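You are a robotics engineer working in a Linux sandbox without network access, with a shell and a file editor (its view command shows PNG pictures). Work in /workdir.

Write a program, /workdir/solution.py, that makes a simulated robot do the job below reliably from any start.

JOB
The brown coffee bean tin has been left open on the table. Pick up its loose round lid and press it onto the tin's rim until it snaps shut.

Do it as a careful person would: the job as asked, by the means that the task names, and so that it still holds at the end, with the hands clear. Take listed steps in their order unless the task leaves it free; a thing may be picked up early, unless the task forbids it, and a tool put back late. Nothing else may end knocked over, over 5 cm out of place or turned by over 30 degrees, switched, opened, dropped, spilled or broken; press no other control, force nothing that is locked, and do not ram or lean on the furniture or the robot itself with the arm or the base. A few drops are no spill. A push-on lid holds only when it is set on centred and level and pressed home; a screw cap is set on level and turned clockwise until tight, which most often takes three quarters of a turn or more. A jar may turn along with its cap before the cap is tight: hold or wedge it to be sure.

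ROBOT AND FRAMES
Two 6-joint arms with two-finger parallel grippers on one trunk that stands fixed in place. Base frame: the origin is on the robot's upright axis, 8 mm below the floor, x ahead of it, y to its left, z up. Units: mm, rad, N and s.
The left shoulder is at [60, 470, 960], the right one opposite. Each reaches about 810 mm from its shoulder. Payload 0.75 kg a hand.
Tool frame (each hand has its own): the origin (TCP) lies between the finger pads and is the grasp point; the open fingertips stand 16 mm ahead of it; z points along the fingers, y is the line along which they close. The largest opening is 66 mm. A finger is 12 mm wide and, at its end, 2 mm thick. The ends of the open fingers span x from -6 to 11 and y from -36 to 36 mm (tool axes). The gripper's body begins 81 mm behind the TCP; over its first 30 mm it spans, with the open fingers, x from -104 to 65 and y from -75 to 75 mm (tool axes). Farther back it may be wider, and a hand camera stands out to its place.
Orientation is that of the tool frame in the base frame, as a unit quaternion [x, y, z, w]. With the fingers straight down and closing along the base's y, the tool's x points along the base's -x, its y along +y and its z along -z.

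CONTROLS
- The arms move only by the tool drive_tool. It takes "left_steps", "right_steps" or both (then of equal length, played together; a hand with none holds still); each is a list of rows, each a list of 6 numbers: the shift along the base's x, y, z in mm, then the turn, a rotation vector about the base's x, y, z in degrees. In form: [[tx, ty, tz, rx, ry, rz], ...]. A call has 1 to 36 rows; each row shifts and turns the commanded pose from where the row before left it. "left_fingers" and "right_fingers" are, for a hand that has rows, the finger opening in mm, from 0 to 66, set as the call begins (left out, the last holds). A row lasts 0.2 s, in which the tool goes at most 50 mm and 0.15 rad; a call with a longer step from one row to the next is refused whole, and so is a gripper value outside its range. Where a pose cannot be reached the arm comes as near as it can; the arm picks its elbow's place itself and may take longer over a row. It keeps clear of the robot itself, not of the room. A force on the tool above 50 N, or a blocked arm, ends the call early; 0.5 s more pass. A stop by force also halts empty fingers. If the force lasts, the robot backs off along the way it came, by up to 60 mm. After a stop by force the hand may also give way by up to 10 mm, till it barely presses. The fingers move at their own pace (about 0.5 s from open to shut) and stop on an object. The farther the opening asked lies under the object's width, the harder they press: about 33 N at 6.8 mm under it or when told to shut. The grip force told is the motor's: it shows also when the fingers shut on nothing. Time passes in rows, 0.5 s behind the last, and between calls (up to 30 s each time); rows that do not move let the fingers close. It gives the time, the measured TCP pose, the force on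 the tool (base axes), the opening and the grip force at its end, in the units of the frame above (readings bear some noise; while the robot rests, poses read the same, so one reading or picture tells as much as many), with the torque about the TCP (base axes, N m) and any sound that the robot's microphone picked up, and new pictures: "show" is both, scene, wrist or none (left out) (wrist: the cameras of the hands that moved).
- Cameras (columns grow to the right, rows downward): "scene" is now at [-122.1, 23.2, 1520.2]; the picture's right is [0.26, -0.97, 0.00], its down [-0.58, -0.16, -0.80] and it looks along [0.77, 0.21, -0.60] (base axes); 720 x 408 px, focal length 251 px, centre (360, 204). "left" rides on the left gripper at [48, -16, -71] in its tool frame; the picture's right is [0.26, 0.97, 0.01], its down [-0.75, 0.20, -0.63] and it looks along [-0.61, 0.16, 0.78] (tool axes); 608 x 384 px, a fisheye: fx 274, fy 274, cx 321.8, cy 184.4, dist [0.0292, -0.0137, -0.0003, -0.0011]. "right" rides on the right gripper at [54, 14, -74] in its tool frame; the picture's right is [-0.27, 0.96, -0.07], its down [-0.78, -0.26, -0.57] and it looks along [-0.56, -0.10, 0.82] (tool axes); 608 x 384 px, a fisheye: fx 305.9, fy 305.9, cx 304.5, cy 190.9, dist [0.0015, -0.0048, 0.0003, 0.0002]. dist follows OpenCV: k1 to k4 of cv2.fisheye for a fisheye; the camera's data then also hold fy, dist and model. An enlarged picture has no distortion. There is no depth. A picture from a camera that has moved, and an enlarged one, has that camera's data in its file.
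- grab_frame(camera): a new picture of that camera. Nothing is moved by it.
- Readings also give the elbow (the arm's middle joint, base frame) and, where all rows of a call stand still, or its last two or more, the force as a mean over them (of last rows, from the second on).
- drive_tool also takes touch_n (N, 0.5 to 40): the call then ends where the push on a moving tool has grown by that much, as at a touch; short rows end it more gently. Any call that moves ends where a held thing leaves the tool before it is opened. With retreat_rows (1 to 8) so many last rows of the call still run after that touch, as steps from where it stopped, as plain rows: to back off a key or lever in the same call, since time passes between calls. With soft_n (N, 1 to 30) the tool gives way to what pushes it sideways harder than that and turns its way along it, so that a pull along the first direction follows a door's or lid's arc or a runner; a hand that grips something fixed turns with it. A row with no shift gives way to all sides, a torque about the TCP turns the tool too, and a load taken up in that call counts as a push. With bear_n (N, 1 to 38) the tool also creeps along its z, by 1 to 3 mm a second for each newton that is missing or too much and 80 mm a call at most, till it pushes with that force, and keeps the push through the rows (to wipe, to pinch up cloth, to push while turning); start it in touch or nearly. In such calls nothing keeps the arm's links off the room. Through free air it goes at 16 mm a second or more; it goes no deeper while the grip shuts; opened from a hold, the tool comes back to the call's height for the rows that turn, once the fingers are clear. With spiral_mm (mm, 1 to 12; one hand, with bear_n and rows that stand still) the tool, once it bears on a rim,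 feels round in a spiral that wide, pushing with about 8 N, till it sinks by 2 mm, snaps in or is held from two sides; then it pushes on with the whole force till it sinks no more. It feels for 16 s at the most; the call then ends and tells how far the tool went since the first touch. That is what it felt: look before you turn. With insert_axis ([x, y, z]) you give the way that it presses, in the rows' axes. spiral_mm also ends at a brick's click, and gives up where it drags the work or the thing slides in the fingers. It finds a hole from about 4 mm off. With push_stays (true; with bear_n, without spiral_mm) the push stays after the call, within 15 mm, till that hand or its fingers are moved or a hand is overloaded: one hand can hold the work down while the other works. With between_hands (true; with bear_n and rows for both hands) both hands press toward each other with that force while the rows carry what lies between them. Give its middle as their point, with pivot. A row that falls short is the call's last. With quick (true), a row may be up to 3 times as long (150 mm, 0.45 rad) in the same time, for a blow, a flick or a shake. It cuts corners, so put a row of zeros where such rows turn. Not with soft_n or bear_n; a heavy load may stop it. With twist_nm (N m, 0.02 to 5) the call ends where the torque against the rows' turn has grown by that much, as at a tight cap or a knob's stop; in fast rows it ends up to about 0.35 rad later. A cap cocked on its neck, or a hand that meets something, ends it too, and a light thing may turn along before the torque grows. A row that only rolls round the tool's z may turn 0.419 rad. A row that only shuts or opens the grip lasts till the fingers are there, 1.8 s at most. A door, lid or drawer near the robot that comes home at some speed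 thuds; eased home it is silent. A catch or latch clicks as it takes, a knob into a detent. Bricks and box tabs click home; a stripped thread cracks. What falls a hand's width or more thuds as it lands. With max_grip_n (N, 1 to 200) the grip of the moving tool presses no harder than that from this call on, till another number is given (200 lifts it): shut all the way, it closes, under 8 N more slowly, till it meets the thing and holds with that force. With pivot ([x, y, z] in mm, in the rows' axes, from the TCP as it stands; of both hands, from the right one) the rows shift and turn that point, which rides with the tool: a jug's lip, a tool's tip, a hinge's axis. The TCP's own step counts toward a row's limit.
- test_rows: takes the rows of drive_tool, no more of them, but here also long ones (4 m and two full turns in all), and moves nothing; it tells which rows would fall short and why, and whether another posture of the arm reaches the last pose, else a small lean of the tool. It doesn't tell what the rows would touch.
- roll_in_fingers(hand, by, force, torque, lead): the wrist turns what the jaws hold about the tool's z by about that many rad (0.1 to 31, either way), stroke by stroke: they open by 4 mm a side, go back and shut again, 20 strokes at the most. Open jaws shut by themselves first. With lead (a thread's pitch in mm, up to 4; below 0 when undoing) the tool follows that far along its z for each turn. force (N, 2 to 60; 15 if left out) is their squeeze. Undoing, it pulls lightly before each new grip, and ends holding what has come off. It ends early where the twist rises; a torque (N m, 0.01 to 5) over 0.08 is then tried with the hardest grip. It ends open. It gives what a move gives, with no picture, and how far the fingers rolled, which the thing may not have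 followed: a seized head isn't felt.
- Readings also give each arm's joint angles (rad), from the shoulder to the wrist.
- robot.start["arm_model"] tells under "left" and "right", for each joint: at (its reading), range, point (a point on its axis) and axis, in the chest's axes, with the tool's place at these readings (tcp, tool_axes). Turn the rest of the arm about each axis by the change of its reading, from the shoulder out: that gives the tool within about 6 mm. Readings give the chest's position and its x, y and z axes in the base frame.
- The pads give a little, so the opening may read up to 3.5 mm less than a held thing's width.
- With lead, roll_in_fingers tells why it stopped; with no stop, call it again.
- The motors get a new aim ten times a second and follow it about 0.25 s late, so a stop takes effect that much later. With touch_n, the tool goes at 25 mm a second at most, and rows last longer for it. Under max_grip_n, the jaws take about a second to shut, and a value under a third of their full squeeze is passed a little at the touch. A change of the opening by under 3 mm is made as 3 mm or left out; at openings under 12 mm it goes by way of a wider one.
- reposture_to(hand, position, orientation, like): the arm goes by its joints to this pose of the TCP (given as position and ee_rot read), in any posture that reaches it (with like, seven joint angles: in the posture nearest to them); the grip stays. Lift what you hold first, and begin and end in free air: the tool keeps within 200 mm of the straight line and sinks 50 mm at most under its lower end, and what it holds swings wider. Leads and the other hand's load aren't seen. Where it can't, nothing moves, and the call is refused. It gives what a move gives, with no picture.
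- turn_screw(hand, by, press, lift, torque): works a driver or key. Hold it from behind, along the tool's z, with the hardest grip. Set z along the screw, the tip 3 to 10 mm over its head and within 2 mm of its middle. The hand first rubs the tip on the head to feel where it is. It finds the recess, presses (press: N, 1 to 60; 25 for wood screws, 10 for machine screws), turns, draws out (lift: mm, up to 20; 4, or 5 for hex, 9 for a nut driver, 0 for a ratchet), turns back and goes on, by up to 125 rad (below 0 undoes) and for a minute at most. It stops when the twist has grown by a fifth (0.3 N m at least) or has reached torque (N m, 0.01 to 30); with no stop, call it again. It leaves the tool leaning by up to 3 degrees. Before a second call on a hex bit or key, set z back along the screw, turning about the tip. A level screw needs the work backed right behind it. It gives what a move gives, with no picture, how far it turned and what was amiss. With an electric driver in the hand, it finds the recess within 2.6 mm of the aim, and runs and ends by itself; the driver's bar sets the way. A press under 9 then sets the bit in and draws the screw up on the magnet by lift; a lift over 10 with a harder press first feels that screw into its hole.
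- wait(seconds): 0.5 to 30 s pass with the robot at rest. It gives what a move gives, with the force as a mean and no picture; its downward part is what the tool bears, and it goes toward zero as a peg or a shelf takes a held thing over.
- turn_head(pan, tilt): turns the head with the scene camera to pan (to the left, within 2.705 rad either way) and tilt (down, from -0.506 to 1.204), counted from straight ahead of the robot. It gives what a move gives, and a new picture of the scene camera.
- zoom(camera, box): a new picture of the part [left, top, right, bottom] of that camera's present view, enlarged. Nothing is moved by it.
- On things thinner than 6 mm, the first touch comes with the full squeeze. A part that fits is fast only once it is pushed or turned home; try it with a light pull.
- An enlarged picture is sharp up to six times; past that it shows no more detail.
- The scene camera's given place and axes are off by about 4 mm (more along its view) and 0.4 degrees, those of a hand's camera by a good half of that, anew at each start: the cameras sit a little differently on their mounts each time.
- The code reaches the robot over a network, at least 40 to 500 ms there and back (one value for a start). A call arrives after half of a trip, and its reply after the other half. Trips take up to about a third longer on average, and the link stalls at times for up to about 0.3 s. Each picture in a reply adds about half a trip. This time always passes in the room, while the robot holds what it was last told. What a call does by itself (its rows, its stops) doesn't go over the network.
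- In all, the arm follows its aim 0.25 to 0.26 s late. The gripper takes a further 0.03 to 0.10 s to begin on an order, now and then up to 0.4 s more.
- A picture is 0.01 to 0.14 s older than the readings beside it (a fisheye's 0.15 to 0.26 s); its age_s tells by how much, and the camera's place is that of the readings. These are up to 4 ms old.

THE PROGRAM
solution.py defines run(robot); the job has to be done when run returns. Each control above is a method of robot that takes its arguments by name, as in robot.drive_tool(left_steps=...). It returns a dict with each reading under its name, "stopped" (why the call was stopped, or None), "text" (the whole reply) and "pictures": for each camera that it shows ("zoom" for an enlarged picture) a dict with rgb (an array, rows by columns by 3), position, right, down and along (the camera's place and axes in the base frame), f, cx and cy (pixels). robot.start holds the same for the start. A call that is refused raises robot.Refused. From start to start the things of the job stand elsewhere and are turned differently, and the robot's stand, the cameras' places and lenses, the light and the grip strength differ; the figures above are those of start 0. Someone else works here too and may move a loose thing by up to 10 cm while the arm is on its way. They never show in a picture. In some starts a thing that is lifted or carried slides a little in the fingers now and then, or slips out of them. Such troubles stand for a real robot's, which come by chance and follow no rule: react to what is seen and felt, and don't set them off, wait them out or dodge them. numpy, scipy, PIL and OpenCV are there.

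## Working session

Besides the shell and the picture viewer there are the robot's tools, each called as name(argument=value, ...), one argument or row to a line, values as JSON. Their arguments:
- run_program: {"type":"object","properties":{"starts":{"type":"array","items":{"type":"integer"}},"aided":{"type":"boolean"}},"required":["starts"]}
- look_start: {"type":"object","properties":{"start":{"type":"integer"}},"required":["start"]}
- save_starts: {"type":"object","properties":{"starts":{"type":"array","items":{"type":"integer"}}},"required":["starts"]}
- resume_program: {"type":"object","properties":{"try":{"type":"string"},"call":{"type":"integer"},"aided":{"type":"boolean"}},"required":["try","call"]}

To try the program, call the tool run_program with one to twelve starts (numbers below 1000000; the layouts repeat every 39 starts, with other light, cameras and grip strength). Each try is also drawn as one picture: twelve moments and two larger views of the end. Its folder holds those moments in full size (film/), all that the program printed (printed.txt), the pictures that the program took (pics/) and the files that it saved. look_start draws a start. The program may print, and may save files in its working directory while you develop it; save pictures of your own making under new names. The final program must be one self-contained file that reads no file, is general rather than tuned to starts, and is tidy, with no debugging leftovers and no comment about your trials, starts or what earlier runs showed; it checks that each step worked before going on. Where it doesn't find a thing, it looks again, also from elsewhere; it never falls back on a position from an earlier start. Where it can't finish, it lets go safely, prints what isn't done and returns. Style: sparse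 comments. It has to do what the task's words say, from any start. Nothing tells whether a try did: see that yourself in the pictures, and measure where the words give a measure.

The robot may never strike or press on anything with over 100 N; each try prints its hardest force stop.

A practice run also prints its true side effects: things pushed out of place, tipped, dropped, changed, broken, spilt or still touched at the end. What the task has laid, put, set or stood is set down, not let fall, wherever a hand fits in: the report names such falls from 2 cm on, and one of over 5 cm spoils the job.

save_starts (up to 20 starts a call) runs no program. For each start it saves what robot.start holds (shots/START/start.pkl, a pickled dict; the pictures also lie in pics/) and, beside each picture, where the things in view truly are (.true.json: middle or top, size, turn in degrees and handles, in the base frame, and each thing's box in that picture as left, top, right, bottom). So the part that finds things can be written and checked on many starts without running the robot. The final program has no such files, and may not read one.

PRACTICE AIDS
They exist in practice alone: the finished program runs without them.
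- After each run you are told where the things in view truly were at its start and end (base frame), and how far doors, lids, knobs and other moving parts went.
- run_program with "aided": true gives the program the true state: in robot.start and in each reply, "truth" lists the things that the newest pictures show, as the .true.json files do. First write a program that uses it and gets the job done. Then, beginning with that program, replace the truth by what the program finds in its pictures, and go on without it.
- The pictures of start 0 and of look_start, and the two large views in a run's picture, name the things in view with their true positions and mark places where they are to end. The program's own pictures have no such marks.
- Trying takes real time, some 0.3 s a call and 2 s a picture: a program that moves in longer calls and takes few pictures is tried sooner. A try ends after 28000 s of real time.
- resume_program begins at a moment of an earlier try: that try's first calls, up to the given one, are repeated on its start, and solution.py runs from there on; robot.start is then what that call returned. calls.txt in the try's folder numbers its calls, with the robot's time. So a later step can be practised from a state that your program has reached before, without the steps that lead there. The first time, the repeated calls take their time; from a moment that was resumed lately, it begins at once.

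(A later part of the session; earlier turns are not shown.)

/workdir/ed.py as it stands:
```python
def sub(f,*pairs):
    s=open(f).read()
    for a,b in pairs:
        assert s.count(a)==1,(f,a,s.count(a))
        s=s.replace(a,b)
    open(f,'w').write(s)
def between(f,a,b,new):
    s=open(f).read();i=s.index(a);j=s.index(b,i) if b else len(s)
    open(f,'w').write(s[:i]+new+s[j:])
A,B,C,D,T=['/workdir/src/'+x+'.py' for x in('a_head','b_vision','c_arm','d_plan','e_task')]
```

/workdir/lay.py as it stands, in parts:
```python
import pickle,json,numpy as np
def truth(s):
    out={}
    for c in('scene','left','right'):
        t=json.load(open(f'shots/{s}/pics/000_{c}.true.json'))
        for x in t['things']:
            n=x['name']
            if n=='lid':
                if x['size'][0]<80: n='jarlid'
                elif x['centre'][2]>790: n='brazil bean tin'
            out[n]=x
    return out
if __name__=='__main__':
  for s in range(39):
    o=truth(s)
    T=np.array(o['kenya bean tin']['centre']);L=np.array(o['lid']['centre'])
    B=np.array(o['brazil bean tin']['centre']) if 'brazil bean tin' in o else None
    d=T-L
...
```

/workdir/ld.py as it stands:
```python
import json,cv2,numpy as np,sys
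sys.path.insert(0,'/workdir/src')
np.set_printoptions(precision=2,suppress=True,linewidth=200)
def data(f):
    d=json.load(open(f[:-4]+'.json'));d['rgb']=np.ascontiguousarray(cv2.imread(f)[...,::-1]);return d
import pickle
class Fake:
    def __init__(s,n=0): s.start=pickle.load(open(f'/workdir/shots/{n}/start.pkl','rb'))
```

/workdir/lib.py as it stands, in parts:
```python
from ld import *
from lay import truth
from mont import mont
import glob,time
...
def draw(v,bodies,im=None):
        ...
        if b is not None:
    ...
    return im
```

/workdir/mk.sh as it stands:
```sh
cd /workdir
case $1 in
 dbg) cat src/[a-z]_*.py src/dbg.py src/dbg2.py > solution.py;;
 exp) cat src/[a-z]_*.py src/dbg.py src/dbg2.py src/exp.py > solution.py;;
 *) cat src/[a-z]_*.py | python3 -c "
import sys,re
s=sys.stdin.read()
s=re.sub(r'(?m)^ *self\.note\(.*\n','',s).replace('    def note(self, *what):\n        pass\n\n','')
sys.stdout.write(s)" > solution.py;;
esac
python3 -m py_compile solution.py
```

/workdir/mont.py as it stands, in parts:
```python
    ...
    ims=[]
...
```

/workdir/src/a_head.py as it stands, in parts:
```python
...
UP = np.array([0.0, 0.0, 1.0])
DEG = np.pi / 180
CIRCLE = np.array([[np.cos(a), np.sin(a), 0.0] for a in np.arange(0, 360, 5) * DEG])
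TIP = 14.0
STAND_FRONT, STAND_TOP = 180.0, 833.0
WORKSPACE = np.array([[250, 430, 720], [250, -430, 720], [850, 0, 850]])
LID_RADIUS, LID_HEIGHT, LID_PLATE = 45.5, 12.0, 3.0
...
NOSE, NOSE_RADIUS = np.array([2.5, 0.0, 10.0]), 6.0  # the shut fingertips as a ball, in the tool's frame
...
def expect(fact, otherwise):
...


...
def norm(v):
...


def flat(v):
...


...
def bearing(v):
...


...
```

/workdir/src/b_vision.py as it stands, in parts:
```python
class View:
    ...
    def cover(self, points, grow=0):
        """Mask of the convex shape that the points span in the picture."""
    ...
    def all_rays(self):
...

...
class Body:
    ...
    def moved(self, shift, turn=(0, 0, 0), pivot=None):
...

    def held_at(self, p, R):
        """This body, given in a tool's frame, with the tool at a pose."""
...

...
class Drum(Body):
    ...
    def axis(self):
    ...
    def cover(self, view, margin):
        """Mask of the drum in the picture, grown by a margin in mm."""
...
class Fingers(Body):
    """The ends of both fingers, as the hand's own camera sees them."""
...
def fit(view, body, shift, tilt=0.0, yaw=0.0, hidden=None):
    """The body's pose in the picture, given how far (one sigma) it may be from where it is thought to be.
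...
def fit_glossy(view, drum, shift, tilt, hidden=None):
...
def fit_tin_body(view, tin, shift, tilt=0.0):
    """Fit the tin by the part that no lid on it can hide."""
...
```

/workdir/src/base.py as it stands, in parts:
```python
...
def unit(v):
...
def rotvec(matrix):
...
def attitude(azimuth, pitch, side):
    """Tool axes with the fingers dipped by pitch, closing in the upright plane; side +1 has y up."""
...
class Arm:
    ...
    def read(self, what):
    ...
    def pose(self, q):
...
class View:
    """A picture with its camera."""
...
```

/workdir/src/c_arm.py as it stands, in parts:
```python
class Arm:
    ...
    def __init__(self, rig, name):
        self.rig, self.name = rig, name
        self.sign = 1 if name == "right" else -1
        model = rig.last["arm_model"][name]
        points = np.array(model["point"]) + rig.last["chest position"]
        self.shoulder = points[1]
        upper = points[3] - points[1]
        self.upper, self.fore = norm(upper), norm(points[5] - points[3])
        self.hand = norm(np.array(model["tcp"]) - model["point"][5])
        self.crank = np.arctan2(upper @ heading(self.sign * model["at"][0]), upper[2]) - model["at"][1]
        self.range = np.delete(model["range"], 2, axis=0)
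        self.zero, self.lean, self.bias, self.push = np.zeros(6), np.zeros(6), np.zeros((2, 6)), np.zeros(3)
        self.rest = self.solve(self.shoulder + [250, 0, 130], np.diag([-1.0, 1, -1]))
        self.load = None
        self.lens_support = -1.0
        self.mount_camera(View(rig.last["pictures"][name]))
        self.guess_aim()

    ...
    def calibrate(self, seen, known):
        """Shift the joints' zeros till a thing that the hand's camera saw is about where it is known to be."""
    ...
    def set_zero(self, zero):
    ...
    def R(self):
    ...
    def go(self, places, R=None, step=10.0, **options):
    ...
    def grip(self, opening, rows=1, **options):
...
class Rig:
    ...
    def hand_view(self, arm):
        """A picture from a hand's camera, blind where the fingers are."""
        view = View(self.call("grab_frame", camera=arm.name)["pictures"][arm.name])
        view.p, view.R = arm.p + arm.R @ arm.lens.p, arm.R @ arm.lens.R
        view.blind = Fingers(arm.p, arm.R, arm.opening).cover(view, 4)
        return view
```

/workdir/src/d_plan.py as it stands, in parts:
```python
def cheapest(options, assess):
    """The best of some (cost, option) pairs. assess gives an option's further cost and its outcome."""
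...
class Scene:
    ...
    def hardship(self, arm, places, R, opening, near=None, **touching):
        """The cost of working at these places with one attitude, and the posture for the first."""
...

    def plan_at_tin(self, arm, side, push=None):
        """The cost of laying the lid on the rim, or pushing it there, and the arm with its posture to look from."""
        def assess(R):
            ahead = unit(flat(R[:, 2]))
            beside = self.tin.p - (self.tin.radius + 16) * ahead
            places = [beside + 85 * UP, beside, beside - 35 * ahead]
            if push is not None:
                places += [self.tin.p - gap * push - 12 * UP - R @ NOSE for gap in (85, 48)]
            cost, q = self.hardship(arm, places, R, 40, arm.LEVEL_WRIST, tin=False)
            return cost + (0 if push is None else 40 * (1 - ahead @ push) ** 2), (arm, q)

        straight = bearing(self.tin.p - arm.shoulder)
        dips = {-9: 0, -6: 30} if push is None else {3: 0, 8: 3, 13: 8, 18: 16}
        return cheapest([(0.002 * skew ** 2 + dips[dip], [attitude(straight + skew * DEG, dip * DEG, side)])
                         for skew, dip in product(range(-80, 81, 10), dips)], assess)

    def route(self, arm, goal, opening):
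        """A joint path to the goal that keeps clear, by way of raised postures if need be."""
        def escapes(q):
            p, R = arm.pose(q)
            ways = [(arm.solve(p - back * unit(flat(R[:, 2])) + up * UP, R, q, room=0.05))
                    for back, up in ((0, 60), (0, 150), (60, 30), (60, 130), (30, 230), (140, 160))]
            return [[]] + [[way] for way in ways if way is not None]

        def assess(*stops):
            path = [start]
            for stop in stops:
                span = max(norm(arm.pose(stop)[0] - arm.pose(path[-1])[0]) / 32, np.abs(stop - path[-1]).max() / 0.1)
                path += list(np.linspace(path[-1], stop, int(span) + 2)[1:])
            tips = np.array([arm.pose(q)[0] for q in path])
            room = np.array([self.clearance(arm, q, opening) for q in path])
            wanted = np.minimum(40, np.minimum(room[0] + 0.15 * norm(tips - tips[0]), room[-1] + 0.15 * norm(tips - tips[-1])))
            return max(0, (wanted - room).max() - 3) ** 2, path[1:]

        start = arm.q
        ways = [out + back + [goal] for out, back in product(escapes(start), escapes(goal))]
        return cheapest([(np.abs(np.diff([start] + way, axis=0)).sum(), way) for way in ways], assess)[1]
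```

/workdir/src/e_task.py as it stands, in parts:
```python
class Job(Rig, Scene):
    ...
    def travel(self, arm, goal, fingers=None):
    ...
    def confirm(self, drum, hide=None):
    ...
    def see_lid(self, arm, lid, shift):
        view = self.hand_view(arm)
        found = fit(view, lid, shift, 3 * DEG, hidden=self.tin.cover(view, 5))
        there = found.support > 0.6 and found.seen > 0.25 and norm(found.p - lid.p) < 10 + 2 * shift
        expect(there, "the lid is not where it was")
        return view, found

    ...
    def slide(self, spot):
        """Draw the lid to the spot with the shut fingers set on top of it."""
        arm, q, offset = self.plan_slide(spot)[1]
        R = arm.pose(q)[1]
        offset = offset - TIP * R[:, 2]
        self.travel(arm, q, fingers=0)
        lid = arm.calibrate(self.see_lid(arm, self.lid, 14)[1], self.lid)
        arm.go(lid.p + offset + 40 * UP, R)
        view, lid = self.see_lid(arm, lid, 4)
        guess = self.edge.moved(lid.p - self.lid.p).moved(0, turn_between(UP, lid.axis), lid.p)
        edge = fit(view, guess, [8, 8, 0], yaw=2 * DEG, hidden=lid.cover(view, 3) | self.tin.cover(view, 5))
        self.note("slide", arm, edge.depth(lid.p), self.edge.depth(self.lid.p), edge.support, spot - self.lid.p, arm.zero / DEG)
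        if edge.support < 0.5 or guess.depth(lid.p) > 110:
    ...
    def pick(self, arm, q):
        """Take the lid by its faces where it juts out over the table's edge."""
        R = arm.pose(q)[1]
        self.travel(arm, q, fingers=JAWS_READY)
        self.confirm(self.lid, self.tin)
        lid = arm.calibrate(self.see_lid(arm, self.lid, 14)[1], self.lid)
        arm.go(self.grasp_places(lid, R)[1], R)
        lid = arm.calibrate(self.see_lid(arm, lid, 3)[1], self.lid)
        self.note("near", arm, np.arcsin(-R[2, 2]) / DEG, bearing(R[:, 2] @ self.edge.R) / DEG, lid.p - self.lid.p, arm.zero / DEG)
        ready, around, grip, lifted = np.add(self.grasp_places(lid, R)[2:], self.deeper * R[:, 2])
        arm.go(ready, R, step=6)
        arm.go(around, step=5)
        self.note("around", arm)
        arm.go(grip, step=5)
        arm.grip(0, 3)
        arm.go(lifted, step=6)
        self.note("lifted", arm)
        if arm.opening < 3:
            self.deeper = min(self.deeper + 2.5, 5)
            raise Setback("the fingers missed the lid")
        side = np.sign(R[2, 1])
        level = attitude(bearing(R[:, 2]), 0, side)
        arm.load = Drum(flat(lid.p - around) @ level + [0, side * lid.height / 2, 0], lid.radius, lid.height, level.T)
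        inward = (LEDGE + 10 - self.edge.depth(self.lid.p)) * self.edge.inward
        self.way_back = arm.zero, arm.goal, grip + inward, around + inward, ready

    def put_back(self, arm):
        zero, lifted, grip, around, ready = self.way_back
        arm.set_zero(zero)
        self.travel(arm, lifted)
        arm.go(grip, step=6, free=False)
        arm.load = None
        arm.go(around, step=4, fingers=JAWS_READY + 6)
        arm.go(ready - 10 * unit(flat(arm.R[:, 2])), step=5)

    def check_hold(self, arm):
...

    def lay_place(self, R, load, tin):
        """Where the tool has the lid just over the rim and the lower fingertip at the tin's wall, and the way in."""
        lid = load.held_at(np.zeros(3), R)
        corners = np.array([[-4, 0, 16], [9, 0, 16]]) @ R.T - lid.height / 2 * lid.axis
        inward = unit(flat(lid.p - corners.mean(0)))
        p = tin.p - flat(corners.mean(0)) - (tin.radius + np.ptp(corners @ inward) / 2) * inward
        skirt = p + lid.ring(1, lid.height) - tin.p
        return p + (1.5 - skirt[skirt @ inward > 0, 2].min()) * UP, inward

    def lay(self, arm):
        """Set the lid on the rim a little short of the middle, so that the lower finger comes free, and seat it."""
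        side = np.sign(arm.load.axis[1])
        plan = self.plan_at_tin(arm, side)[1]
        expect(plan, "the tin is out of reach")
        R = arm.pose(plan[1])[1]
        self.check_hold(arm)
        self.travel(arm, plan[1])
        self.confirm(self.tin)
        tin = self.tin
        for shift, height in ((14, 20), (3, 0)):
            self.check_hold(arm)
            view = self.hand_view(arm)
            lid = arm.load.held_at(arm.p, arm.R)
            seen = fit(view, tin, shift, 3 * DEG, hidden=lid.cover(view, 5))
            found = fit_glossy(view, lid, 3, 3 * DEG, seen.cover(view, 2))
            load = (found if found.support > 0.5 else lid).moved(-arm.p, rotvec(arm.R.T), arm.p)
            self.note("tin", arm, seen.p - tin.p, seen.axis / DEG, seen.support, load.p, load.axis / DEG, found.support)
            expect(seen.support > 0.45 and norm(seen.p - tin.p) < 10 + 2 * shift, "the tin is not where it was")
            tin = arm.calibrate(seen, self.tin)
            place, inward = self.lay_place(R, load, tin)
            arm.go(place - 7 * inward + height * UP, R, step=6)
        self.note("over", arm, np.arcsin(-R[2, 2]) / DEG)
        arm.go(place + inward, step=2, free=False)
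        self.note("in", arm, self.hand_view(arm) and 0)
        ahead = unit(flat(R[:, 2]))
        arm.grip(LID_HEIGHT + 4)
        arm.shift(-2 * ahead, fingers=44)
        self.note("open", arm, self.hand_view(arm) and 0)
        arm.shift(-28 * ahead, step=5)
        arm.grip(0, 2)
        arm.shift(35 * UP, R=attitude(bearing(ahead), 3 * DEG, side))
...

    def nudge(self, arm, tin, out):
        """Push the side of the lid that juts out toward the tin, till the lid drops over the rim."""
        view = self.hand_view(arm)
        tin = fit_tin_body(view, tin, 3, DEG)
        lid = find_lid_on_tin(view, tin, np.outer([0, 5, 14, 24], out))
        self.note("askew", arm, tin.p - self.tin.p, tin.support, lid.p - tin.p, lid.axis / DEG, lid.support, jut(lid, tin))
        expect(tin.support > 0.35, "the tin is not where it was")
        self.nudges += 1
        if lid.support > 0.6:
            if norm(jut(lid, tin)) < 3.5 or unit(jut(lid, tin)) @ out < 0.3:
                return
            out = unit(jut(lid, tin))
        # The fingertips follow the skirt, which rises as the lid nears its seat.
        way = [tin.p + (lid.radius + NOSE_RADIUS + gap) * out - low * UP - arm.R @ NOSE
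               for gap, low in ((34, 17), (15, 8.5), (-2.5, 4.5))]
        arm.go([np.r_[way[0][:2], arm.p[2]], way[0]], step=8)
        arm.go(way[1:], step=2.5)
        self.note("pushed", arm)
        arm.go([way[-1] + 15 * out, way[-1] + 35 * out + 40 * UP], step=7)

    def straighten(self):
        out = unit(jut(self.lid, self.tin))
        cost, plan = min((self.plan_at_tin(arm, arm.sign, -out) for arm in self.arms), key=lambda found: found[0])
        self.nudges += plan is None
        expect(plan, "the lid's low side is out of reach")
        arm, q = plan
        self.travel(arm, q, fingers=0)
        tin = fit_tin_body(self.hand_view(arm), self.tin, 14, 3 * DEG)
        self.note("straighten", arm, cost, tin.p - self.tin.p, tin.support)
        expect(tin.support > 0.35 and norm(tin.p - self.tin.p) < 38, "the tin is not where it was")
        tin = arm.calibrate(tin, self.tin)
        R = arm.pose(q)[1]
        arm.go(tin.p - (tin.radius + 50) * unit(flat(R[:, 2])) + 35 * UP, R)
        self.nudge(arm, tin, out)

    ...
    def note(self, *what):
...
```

View /workdir/pics/v.png

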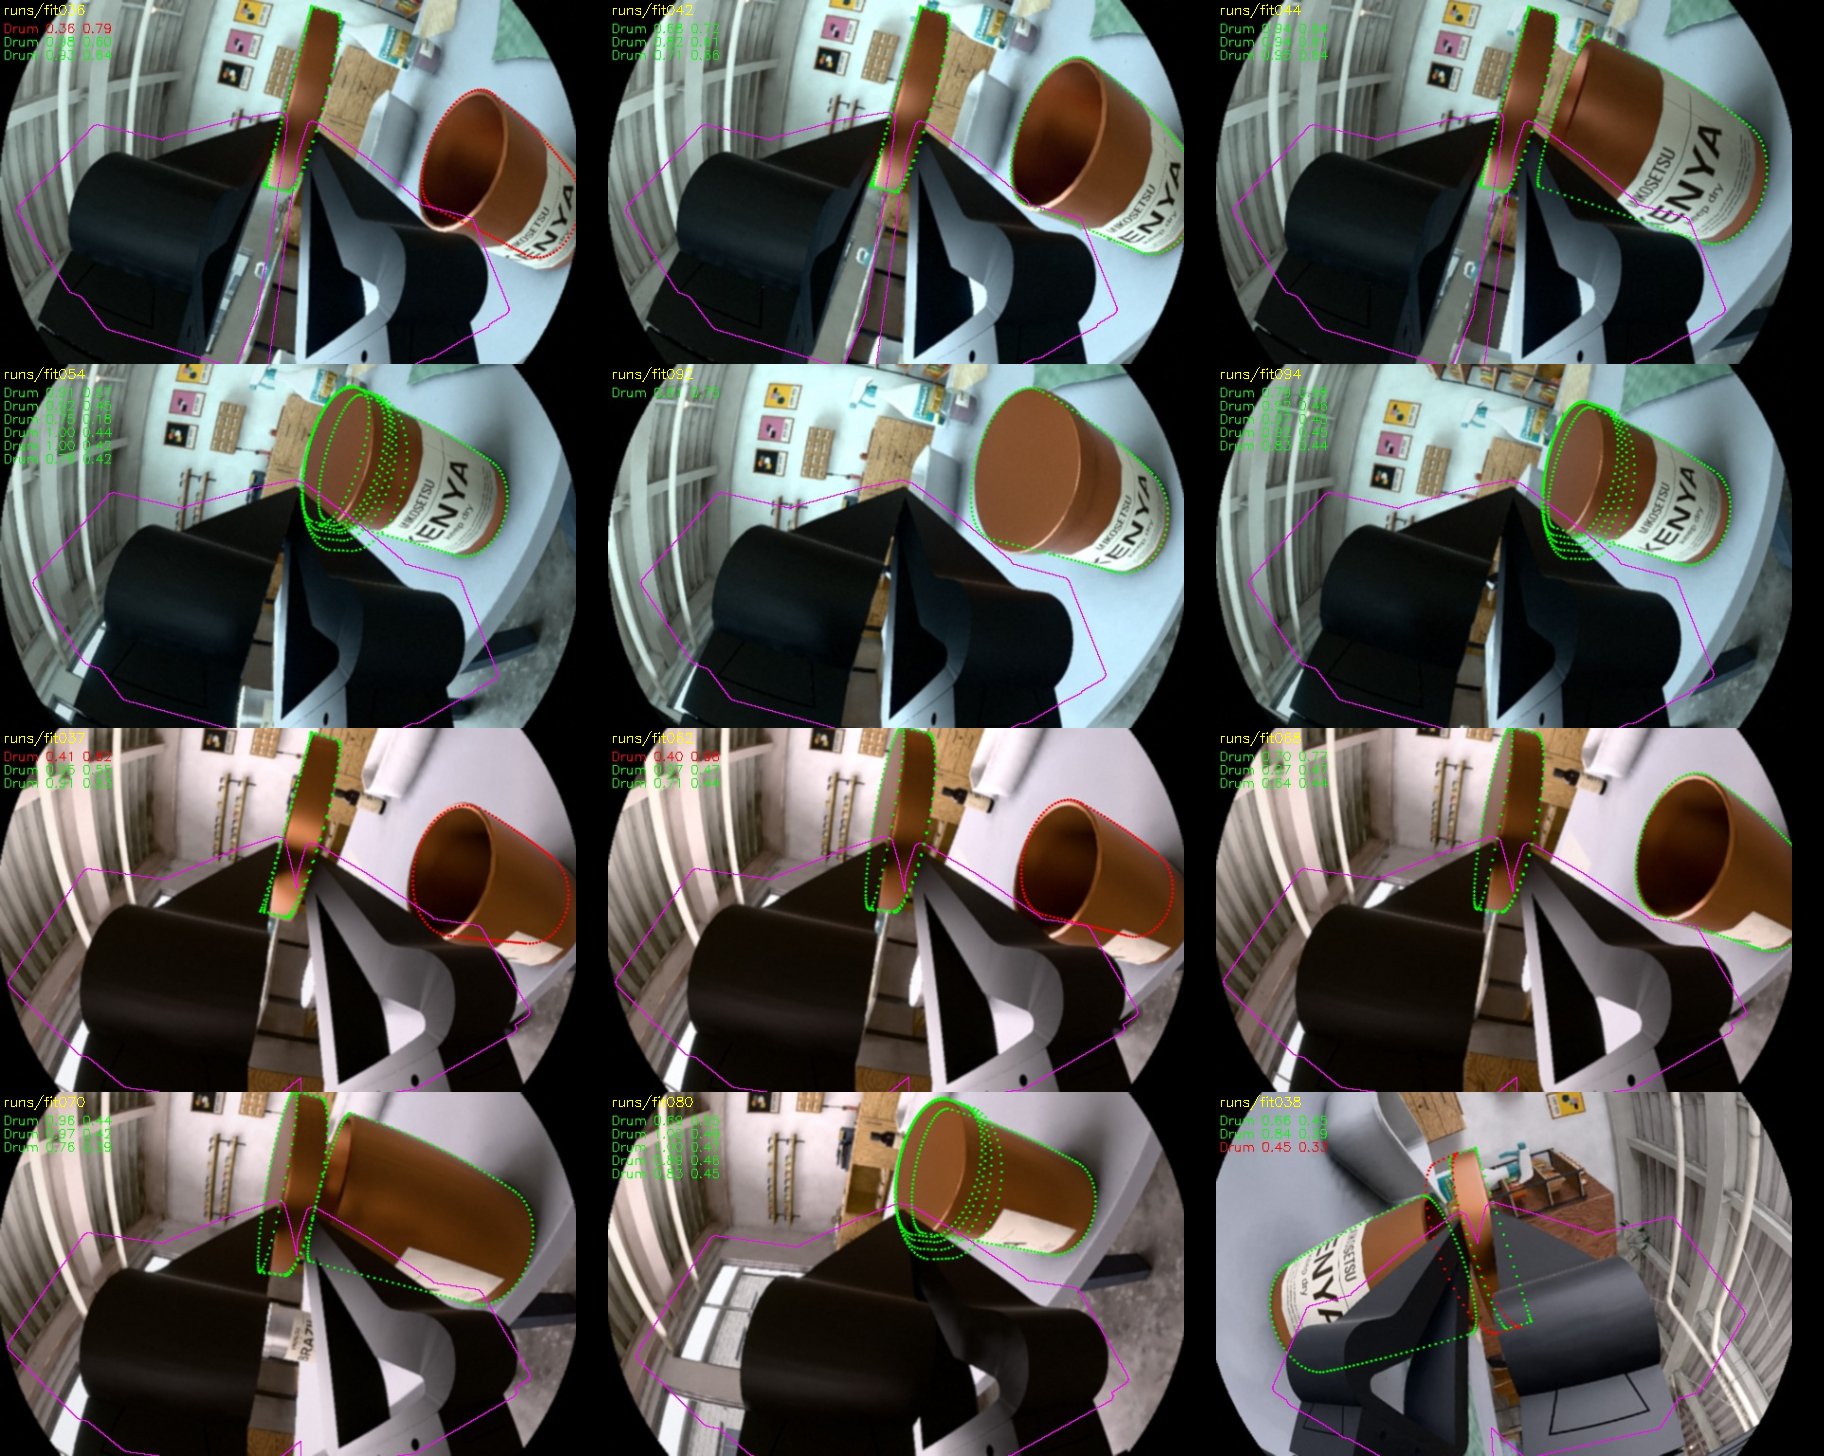

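```bash
cd /workdir && cat > /tmp/v.py <<'EOF'
from lib import *
for s in (0,1,2,15,36,78,1000,5002):
    f=Fake(s)
    out=[]
    for c in('left','right'):
        v=View(f.start['pictures'][c])
        ang=np.arccos(v.all_rays@v.R[:,2])
        uu,vv=np.meshgrid(*map(np.arange,v.size))
        g=v.rgb.max(2)
        m=(vv<150)
        out.append((c,round(v.f[0]),[int(np.median(g[m&(abs(ang-a)<0.005)])) if (m&(abs(ang-a)<0.005)).any() else -1 for a in np.arange(0.96,1.2,0.02)]))
    print(s,*out)
EOF
PYTHONPATH=. python3 /tmp/v.py
```

```text
Traceback (most recent call last):
  File "/tmp/v.py", line 1, in <module>
    from lib import *
  File "/workdir/lib.py", line 1, in <module>
    from ld import *
  File "/workdir/ld.py", line 1, in <module>
    import json,cv2,numpy as np,sys
ModuleNotFoundError: No module named 'cv2'
```

```bash
cd /workdir && echo $PYTHONPATH; cp /tmp/v.py t8.py && python3 t8.py
```

```text
0 ('left', 274, [89, 89, 86, 78, 75, 74, 80, 85, 49, 0, 0, 0]) ('right', 306, [107, 91, 102, 101, 96, 94, 35, 34, 19, 0, 0, 0])
1 ('left', 286, [87, 75, 72, 77, 80, 80, 82, 82, 49, 0, 0, 0]) ('right', 295, [114, 134, 115, 117, 122, 120, 122, 126, 52, 0, 0, 0])
2 ('left', 293, [116, 109, 106, 98, 98, 79, 72, 74, 51, 0, 0, 0]) ('right', 315, [232, 185, 148, 149, 168, 179, 192, 184, 61, 0, 1, 0])
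15 ('left', 271, [145, 166, 181, 150, 146, 141, 143, 146, 64, 0, 0, 0]) ('right', 296, [124, 121, 120, 120, 131, 132, 131, 139, 47, 0, 0, 0])
36 ('left', 281, [146, 161, 170, 179, 185, 181, 196, 188, 70, 0, 0, 0]) ('right', 294, [130, 119, 126, 139, 134, 120, 104, 109, 49, 1, 1, 1])
78 ('left', 301, [94, 79, 86, 67, 69, 92, 106, 114, 46, 0, 0, 0]) ('right', 290, [117, 120, 124, 133, 139, 163, 163, 52, 25, 0, 0, 0])
1000 ('left', 289, [96, 95, 97, 97, 92, 90, 84, 78, 37, 0, 0, 0]) ('right', 300, [59, 53, 52, 54, 49, 43, 32, 22, 6, 0, 0, 0])
5002 ('left', 324, [109, 100, 88, 92, 90, 89, 90, 96, 46, 0, 0, 0]) ('right', 282, [136, 125, 123, 122, 117, 103, 100, 97, 52, 0, 0, 0])
```

```bash
cd /workdir && cat > /tmp/e.py <<'EOF'
import sys; sys.path.insert(0,'/workdir')
from ed import *
sub(A,("TIP = 14.0\n","TIP = 14.0\nFISHEYE_FIELD = 1.1\n"))
sub(C,('''camera, blind where the fingers are."""''','''camera, blind where the fingers are and outside the lens's circle."""'''),
 ("view.blind = Fingers(arm.p, arm.R, arm.opening).cover(view, 4)\n","view.blind = view.all_rays @ view.R[:, 2] < np.cos(FISHEYE_FIELD)\n        view.blind |= Fingers(arm.p, arm.R, arm.opening).cover(view, 4)\n"),
 ("        self.load = None\n","        self.level_zero = np.zeros(6)\n        self.load = None\n"))
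between(T,"    def lay_place(","    def nudge(",'''    def lay_place(self, R, load, tin):
        """Where the tool has the lid just over the rim and the lower fingertip at the tin's wall, and the way in."""
        corners = np.array([[-4, 0, 16], [9, 0, 16]]) @ R.T - load.height / 2 * np.sign(R[2, 1]) * R[:, 1]
        tip = corners.mean(0)
        inward = unit(flat(R @ load.p - tip))
        return tin.p - tip - (tin.radius + np.ptp(corners @ inward) / 2) * inward - 3.5 * UP, inward

    def lay(self, arm):
        """Set the lid on the rim a little short of the middle, so that the lower finger comes free, and seat it."""
        side = np.sign(arm.load.axis[1])
        plan = self.plan_at_tin(arm, side)[1]
        expect(plan, "the tin is out of reach")
        _, q, R = plan
        arm.set_zero(arm.level_zero)
        self.check_hold(arm)
        self.travel(arm, q)
        self.confirm(self.tin)
        tin = self.tin
        for shift, height in ((14, 20), (4, 0)):
            self.check_hold(arm)
            view = self.hand_view(arm)
            lid = arm.load.held_at(arm.p, arm.R)
            seen = fit(view, tin, shift, 3 * DEG, hidden=lid.cover(view, 5))
            found = fit_glossy(view, lid, 3, 3 * DEG, seen.cover(view, 2))
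            load = (found if found.support > 0.5 else lid).moved(-arm.p, rotvec(arm.R.T), arm.p)
            self.note("tin", arm, seen.p - tin.p, seen.axis / DEG, seen.support, arm.load.p, load.p, load.axis / DEG, found.support)
            expect(seen.support > 0.45 and norm(seen.p - tin.p) < 12 + 2.5 * shift, "the tin is not where it was")
            tin = arm.calibrate(seen, self.tin)
            place, inward = self.lay_place(R, load, tin)
            arm.go(place - 7 * inward + height * UP, R, step=6)
        self.note("over", arm, np.arcsin(-R[2, 2]) / DEG)
        arm.go(place, step=2, free=False)
        self.note("in", arm, self.hand_view(arm) and 0)
        ahead = unit(flat(R[:, 2]))
        arm.grip(LID_HEIGHT + 4)
        arm.shift(-3 * ahead, fingers=40, free=False)
        self.note("open", arm, self.hand_view(arm) and 0)
        arm.shift(-27 * ahead, step=5)
        arm.grip(0, 2)
        arm.shift(35 * UP, R=attitude(bearing(ahead), 3 * DEG, side))
        expect(arm.opening < 3, "the lid stayed in the fingers")
        arm.load, arm.level_zero, self.nudges = None, arm.zero, 0
        self.nudge(arm, tin, -inward)

''')
sub(T,("self.way_back = arm.zero, arm.goal,","arm.level_zero = arm.zero\n        self.way_back = arm.goal,"),
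 ("        zero, lifted, grip, around, ready = self.way_back\n        arm.set_zero(zero)\n","        lifted, grip, around, ready = self.way_back\n        arm.set_zero(arm.level_zero)\n"),
 ("(15, 8.5), (-2.5, 4.5))]","(15, 8.5), (-2 - 1.5 * self.nudges, 4.5))]"),
 ('''        arm, q = plan
        self.travel(arm, q, fingers=0)
        tin = fit_tin_body(self.hand_view(arm), self.tin, 14, 3 * DEG)
''','''        arm, q, R = plan
        arm.set_zero(arm.level_zero)
        self.travel(arm, q, fingers=0)
        view = self.hand_view(arm)
        tin = fit_tin_body(view, fit(view, self.tin, 14, 3 * DEG), 5, 2 * DEG)
'''),("norm(tin.p - self.tin.p) < 38","norm(tin.p - self.tin.p) < 50"),
 ("        R = arm.pose(q)[1]\n        arm.go(tin.p - (tin.radius + 50)","        arm.go(tin.p - (tin.radius + 50)"))
s=open(T).read().replace("10 + 2 * shift","12 + 2.5 * shift");open(T,'w').write(s)
between(D,"    def plan_at_tin(","    def route(",'''    def plan_at_tin(self, arm, side, push=None):
        """How to lay the lid on the rim, or push it there: the cost, and the arm, posture to look from and attitude."""
        def assess(R):
            ahead = unit(flat(R[:, 2]))
            beside = self.tin.p - (self.tin.radius + 16) * ahead
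            places = [beside, beside - 35 * ahead]
            if push is not None:
                places += [self.tin.p - gap * push - 12 * UP - R @ NOSE for gap in (85, 48)]
            working = self.hardship(arm, places, R, 40, arm.LEVEL_WRIST, tin=False)[0]
            dipped = attitude(bearing(ahead), 6 * DEG, side)
            looking, q = self.hardship(arm, [beside + 80 * UP - 10 * ahead], dipped, 12, arm.LEVEL_WRIST)
            return working + looking + (0 if push is None else 40 * (1 - ahead @ push) ** 2), (arm, q, R)

        straight = bearing(self.tin.p - arm.shoulder)
        dips = {-9: 0, -6: 30} if push is None else {3: 0, 8: 3, 13: 8, 18: 16}
        return cheapest([(0.002 * skew ** 2 + dips[dip], [attitude(straight + skew * DEG, dip * DEG, side)])
                         for skew, dip in product(range(-80, 81, 10), dips)], assess)

''')
EOF
python3 /tmp/e.py && sh mk.sh dbg; python3 lay.py | cut -c1-200
```

```text
0 tin [ 528. -124.  786.] lid [517.  74. 734.] [91.0, 91.0, 12.0] 0 d 198 ang -87 brazil (array([656., 231.]), 210) reachL(tin) 756 R(lid) 710 L(lid) 605 R(tin) 582
1 tin [ 552. -267.  773.] lid [438. -21. 721.] [91.0, 91.0, 12.0] 0 d 271 ang -65 brazil (array([659., 193.]), 308) reachL(tin) 886 R(lid) 587 L(lid) 620 R(tin) 532
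2 tin [ 504. -212.  787.] lid [491. -17. 735.] [91.0, 91.0, 12.0] 0 d 195 ang -86 brazil (array([729., 161.]), 297) reachL(tin) 814 R(lid) 625 L(lid) 650 R(tin) 514
3 tin [ 474. -205.  778.] lid [502. -32. 726.] [91.0, 91.0, 12.0] 0 d 175 ang -99 brazil (array([669., 194.]), 281) reachL(tin) 792 R(lid) 622 L(lid) 669 R(tin) 492
4 tin [ 442. -218.  777.] lid [433. -19. 725.] [91.0, 91.0, 12.0] 0 d 199 ang -87 brazil (array([628., 216.]), 305) reachL(tin) 787 R(lid) 585 L(lid) 615 R(tin) 458
5 tin [ 558. -135.  776.] lid [430.  80. 724.] [91.0, 91.0, 12.0] 0 d 250 ang -59 brazil (array([657., 311.]), 324) reachL(tin) 784 R(lid) 663 L(lid) 538 R(tin) 600
6 tin [ 567. -196.  780.] lid [444.  11. 728.] [91.0, 91.0, 12.0] 0 d 241 ang -59 brazil (array([628., 220.]), 278) reachL(tin) 837 R(lid) 615 L(lid) 598 R(tin) 576
7 tin [ 475. -265.  773.] lid [507.  35. 721.] [91.0, 91.0, 12.0] 0 d 302 ang -96 brazil (array([671.,  92.]), 174) reachL(tin) 844 R(lid) 674 L(lid) 624 R(tin) 463
8 tin [ 622. -239.  781.] lid [526.  61. 729.] [91.0, 91.0, 12.0] 0 d 315 ang -72 brazil None reachL(tin) 905 R(lid) 706 L(lid) 620 R(tin) 608
9 tin [ 650. -208.  785.] lid [512.  31. 733.] [91.0, 91.0, 12.0] 0 d 276 ang -60 brazil (array([690., 127.]), 202) reachL(tin) 899 R(lid) 675 L(lid) 630 R(tin) 646
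10 tin [ 556. -215.  776.] lid [517.  34. 724.] [91.0, 91.0, 12.0] 0 d 252 ang -81 brazil (array([661., 206.]), 224) reachL(tin) 846 R(lid) 680 L(lid) 632 R(tin) 558
11 tin [ 542. -214.  781.] lid [482.  98. 729.] [91.0, 91.0, 12.0] 0 d 318 ang -79 brazil (array([632., 231.]), 200) reachL(tin) 837 R(lid) 708 L(lid) 563 R(tin) 546
12 tin [474.  45. 770.] lid [596. 135. 718.] [91.0, 91.0, 12.0] 0 d 152 ang -144 brazil None reachL(tin) 593 R(lid) 808 L(lid) 632 R(tin) 661
13 tin [ 594. -124.  778.] lid [477. -61. 726.] [91.0, 91.0, 12.0] 0 d 133 ang -28 brazil (array([419., 139.]), 208) reachL(tin) 799 R(lid) 584 L(lid) 675 R(tin) 636
14 tin [ 606. -144.  774.] lid [536.  44. 722.] [91.0, 91.0, 12.0] 0 d 201 ang -70 brazil (array([616., 256.]), 227) reachL(tin) 822 R(lid) 701 L(lid) 639 R(tin) 636
15 tin [455.  48. 780.] lid [557.  87. 728.] [91.0, 91.0, 12.0] 0 d 109 ang -159 brazil None reachL(tin) 578 R(lid) 746 L(lid) 627 R(tin) 651
16 tin [582. -98. 784.] lid [462.  16. 732.] [91.0, 91.0, 12.0] 0 d 166 ang -44 brazil (array([461., 212.]), 196) reachL(tin) 771 R(lid) 631 L(lid) 606 R(tin) 641
17 tin [ 573. -174.  788.] lid [529.  69. 736.] [91.0, 91.0, 12.0] 0 d 247 ang -80 brazil None reachL(tin) 823 R(lid) 714 L(lid) 617 R(tin) 592
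18 tin [ 630. -111.  773.] lid [484.  75. 721.] [91.0, 91.0, 12.0] 0 d 236 ang -52 brazil (array([633., 218.]), 207) reachL(tin) 814 R(lid) 691 L(lid) 579 R(tin) 674
19 tin [ 599. -203.  769.] lid [497.  35. 717.] [91.0, 91.0, 12.0] 0 d 259 ang -67 brazil (array([684., 242.]), 279) reachL(tin) 862 R(lid) 668 L(lid) 617 R(tin) 602
20 tin [ 640. -204.  780.] lid [533. -63. 728.] [91.0, 91.0, 12.0] 0 d 177 ang -53 brazil (array([439., 152.]), 235) reachL(tin) 889 R(lid) 624 L(lid) 713 R(tin) 638
21 tin [ 692. -197.  781.] lid [544.  40. 729.] [91.0, 91.0, 12.0] 0 d 279 ang -58 brazil (array([694., 145.]), 183) reachL(tin) 919 R(lid) 703 L(lid) 647 R(tin) 688
22 tin [554. -95. 781.] lid [420.  70. 729.] [91.0, 91.0, 12.0] 0 d 213 ang -51 brazil (array([467., 222.]), 159) reachL(tin) 751 R(lid) 649 L(lid) 538 R(tin) 620
23 tin [ 568. -130.  774.] lid [485. -25. 722.] [91.0, 91.0, 12.0] 0 d 134 ang -52 brazil (array([642., 271.]), 335) reachL(tin) 786 R(lid) 615 L(lid) 652 R(tin) 611
24 tin [ 591. -144.  774.] lid [535.  47. 722.] [91.0, 91.0, 12.0] 0 d 199 ang -74 brazil (array([682., 172.]), 193) reachL(tin) 812 R(lid) 702 L(lid) 636 R(tin) 623
25 tin [544. -80. 777.] lid [539.  49. 725.] [91.0, 91.0, 12.0] 0 d 129 ang -88 brazil None reachL(tin) 733 R(lid) 706 L(lid) 638 R(tin) 622
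26 tin [ 606. -142.  777.] lid [545.  31. 725.] [91.0, 91.0, 12.0] 0 d 183 ang -71 brazil (array([665., 149.]), 168) reachL(tin) 820 R(lid) 697 L(lid) 654 R(tin) 637
27 tin [ 589. -182.  787.] lid [499. 144. 735.] [91.0, 91.0, 12.0] 0 d 338 ang -75 brazil (array([644., 254.]), 182) reachL(tin) 840 R(lid) 755 L(lid) 547 R(tin) 602
28 tin [ 556. -102.  771.] lid [479. 134. 719.] [91.0, 91.0, 12.0] 0 d 248 ang -72 brazil (array([606., 318.]), 224) reachL(tin) 757 R(lid) 735 L(lid) 537 R(tin) 618
29 tin [455.   7. 774.] lid [515. 115. 722.] [91.0, 91.0, 12.0] 0 d 124 ang -119 brazil (array([724., 166.]), 215) reachL(tin) 609 R(lid) 741 L(lid) 577 R(tin) 619
30 tin [ 570. -160.  783.] lid [516.  40. 731.] [91.0, 91.0, 12.0] 0 d 207 ang -75 brazil (array([678., 136.]), 188) reachL(tin) 811 R(lid) 684 L(lid) 627 R(tin) 597
31 tin [ 662. -254.  771.] lid [526.  -5. 719.] [91.0, 91.0, 12.0] 0 d 284 ang -61 brazil (array([668., 139.]), 202) reachL(tin) 942 R(lid) 658 L(lid) 665 R(tin) 640
32 tin [ 585. -226.  776.] lid [486.  48. 724.] [91.0, 91.0, 12.0] 0 d 291 ang -70 brazil None reachL(tin) 872 R(lid) 671 L(lid) 600 R(tin) 579
33 tin [561. -96. 780.] lid [494.  18. 728.] [91.0, 91.0, 12.0] 0 d 132 ang -60 brazil None reachL(tin) 756 R(lid) 653 L(lid) 627 R(tin) 625
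34 tin [ 565. -109.  770.] lid [567.  39. 718.] [91.0, 91.0, 12.0] 0 d 148 ang -91 brazil (array([633., 263.]), 234) reachL(tin) 768 R(lid) 718 L(lid) 665 R(tin) 621
35 tin [ 508. -103.  785.] lid [385.  27. 733.] [91.0, 91.0, 12.0] 0 d 179 ang -47 brazil (array([410., 216.]), 191) reachL(tin) 727 R(lid) 594 L(lid) 549 R(tin) 579
36 tin [426.  38. 786.] lid [631. 214. 734.] [91.0, 91.0, 12.0] 0 d 270 ang -139 brazil None reachL(tin) 566 R(lid) 891 L(lid) 626 R(tin) 626
37 tin [508. -73. 775.] lid [425.  14. 723.] [91.0, 91.0, 12.0] 0 d 120 ang -46 brazil (array([416., 222.]), 208) reachL(tin) 704 R(lid) 606 L(lid) 584 R(tin) 599
38 tin [ 570. -149.  777.] lid [489.  36. 725.] [91.0, 91.0, 12.0] 0 d 202 ang -66 brazil None reachL(tin) 802 R(lid) 663 L(lid) 610 R(tin) 603
```

run_program(
  starts=[2,3,4,5,6,7,8,9,21,36],
  aided=true,
)

```text
start 2: the program ran to its end; ended at 134 s after 72 calls; force stops 0; side effects: none; picture: runs/028_start2/film.png
truly, at the start (base frame, mm): kenya bean tin middle [504.0, -212.0, 787.0], turned -99.0 degrees; lid middle [491.0, -17.0, 735.0], turned -79.0 degrees; table wiping cloth middle [531.0, -522.0, 730.0], its own corners [[418.0, -411.0, 730.0], [418.0, -629.0, 730.0], [638.0, -629.0, 730.0], [638.0, -411.0, 730.0]], 100% lying open; lid middle [729.0, 161.0, 842.0], turned -108.0 degrees
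truly, at the end (base frame, mm): kenya bean tin middle [514.0, -197.0, 787.0], turned -97.0 degrees; lid middle [514.0, -197.0, 842.0], turned -62.0 degrees; table wiping cloth middle [531.0, -522.0, 730.0], its own corners [[418.0, -411.0, 730.0], [418.0, -629.0, 730.0], [638.0, -629.0, 730.0], [638.0, -411.0, 730.0]], 100% lying open
The lid has snapped shut on the tin.

start 3: the program ran to its end; ended at 738 s after 309 calls; force stops 0; side effects: none; picture: runs/028_start3/film.png
truly, at the start (base frame, mm): kenya bean tin middle [474.0, -205.0, 778.0], turned -78.0 degrees; lid middle [502.0, -32.0, 726.0], turned -129.0 degrees; table wiping cloth middle [540.0, -541.0, 720.0], its own corners [[425.0, -431.0, 721.0], [427.0, -648.0, 721.0], [647.0, -648.0, 721.0], [645.0, -430.0, 721.0]], 100% lying open; lid middle [669.0, 194.0, 833.0], turned -88.0 degrees; brazil bean tin middle [669.0, 194.0, 778.0], turned -88.0 degrees
truly, at the end (base frame, mm): kenya bean tin middle [474.0, -205.0, 778.0], turned -78.0 degrees; table wiping cloth middle [540.0, -541.0, 720.0], its own corners [[425.0, -431.0, 721.0], [427.0, -648.0, 721.0], [647.0, -648.0, 721.0], [645.0, -430.0, 721.0]], 100% lying open
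Not done: the tin is not shut; the lid is not where it was.

start 4: the program ran to its end; ended at 542 s after 254 calls; force stops 0; side effects: none; picture: runs/028_start4/film.png
truly, at the start (base frame, mm): kenya bean tin middle [442.0, -218.0, 777.0], turned 72.0 degrees; lid middle [433.0, -19.0, 725.0], turned -92.0 degrees; table wiping cloth middle [554.0, -503.0, 720.0], its own corners [[425.0, -410.0, 720.0], [458.0, -626.0, 720.0], [676.0, -593.0, 720.0], [643.0, -378.0, 720.0]], 100% lying open; lid middle [628.0, 216.0, 832.0], turned -69.0 degrees
truly, at the end (base frame, mm): kenya bean tin middle [457.0, -189.0, 777.0], turned 77.0 degrees; lid middle [444.0, -198.0, 841.0], turned -56.0 degrees; table wiping cloth middle [554.0, -503.0, 720.0], its own corners [[425.0, -410.0, 720.0], [458.0, -626.0, 720.0], [676.0, -593.0, 720.0], [643.0, -378.0, 720.0]], 100% lying open
Not done: the tin is not shut; the lid is not where it was.

start 5: the program ran to its end; ended at 147 s after 73 calls; force stops 0; side effects: none; picture: runs/028_start5/film.png
truly, at the start (base frame, mm): kenya bean tin middle [558.0, -135.0, 776.0], turned 118.0 degrees; lid middle [430.0, 80.0, 724.0], turned -128.0 degrees; lid middle [657.0, 311.0, 831.0], turned -67.0 degrees
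truly, at the end (base frame, mm): kenya bean tin middle [567.0, -132.0, 776.0], turned 122.0 degrees
The lid has snapped shut on the tin.

start 6: the program ran to its end; ended at 186 s after 80 calls; force stops 0; side effects: none; picture: runs/028_start6/film.png
truly, at the start (base frame, mm): kenya bean tin middle [567.0, -196.0, 780.0], turned -19.0 degrees; lid middle [444.0, 11.0, 728.0], turned -104.0 degrees; lid middle [628.0, 220.0, 835.0], turned -124.0 degrees; table wiping cloth middle [563.0, -499.0, 723.0], its own corners [[435.0, -405.0, 723.0], [467.0, -621.0, 723.0], [685.0, -590.0, 723.0], [653.0, -374.0, 723.0]], 100% lying open; brazil bean tin middle [628.0, 220.0, 780.0], turned -124.0 degrees; lid middle [815.0, -389.0, 806.0], turned -66.0 degrees; cutlery tub middle [792.0, -208.0, 761.0], turned -107.0 degrees
truly, at the end (base frame, mm): kenya bean tin middle [607.0, -148.0, 780.0], turned -16.0 degrees; table wiping cloth middle [563.0, -499.0, 723.0], its own corners [[435.0, -405.0, 723.0], [467.0, -621.0, 723.0], [685.0, -590.0, 723.0], [653.0, -374.0, 723.0]], 100% lying open
The lid has snapped shut on the tin.

start 7: the program ran to its end; ended at 157 s after 75 calls; force stops 0; side effects: none; picture: runs/028_start7/film.png
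truly, at the start (base frame, mm): kenya bean tin middle [475.0, -265.0, 773.0], turned 50.0 degrees; lid middle [507.0, 35.0, 721.0], turned -57.0 degrees; lid middle [671.0, 92.0, 828.0], turned -149.0 degrees; brazil bean tin middle [671.0, 92.0, 773.0], turned -149.0 degrees
truly, at the end (base frame, mm): kenya bean tin middle [478.0, -266.0, 773.0], turned 55.0 degrees; lid middle [478.0, -266.0, 828.0], turned -38.0 degrees
The lid has snapped shut on the tin.

start 8: the program ran to its end; ended at 160 s after 73 calls; force stops 0; side effects: none; picture: runs/028_start8/film.png
truly, at the start (base frame, mm): kenya bean tin middle [622.0, -239.0, 781.0], turned 82.0 degrees; lid middle [526.0, 61.0, 729.0], turned -96.0 degrees; table wiping cloth middle [666.0, -425.0, 724.0], its own corners [[531.0, -340.0, 724.0], [578.0, -553.0, 724.0], [793.0, -507.0, 724.0], [747.0, -294.0, 724.0]], 100% lying open
truly, at the end (base frame, mm): kenya bean tin middle [630.0, -235.0, 781.0], turned 82.0 degrees
The lid has snapped shut on the tin.

start 9: the program ran to its end; ended at 148 s after 73 calls; force stops 0; side effects: none; picture: runs/028_start9/film.png
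truly, at the start (base frame, mm): kenya bean tin middle [650.0, -208.0, 785.0], turned 0.0 degrees; lid middle [512.0, 31.0, 733.0], turned -92.0 degrees; table wiping cloth middle [597.0, -484.0, 727.0], its own corners [[476.0, -381.0, 727.0], [492.0, -599.0, 727.0], [711.0, -584.0, 727.0], [696.0, -367.0, 727.0]], 100% lying open; lid middle [690.0, 127.0, 840.0], turned -108.0 degrees; brazil bean tin middle [690.0, 127.0, 785.0], turned -108.0 degrees
truly, at the end (base frame, mm): kenya bean tin middle [659.0, -207.0, 785.0], turned 0.0 degrees
The lid has snapped shut on the tin.

start 21: the program ran to its end; ended at 159 s after 88 calls; force stops 0; side effects: none; picture: runs/028_start21/film.png
truly, at the start (base frame, mm): kenya bean tin middle [692.0, -197.0, 781.0], turned 113.0 degrees; lid middle [544.0, 40.0, 729.0], turned -50.0 degrees; lid middle [694.0, 145.0, 837.0], turned -93.0 degrees; brazil bean tin middle [694.0, 145.0, 781.0], turned -93.0 degrees
truly, at the end (base frame, mm): kenya bean tin middle [695.0, -196.0, 781.0], turned 113.0 degrees
The lid has snapped shut on the tin.

start 36: the program ran to its end; ended at 135 s after 74 calls; force stops 0; side effects: none; picture: runs/028_start36/film.png
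truly, at the start (base frame, mm): kenya bean tin middle [426.0, 38.0, 786.0], turned -154.0 degrees; table wiping cloth middle [312.0, -197.0, 728.0], its own corners [[304.0, -39.0, 728.0], [156.0, -199.0, 728.0], [317.0, -349.0, 728.0], [465.0, -188.0, 728.0]], 100% lying open; lid middle [631.0, 214.0, 734.0], turned -137.0 degrees
truly, at the end (base frame, mm): kenya bean tin middle [427.0, 38.0, 786.0], turned -154.0 degrees; lid middle [620.0, -371.0, 812.0], turned -98.0 degrees; linen napkin middle [532.0, -574.0, 728.0], its own corners [[534.0, -383.0, 728.0], [347.0, -565.0, 728.0], [528.0, -756.0, 728.0], [715.0, -574.0, 728.0]], 100% lying open
The lid has snapped shut on the tin.
```

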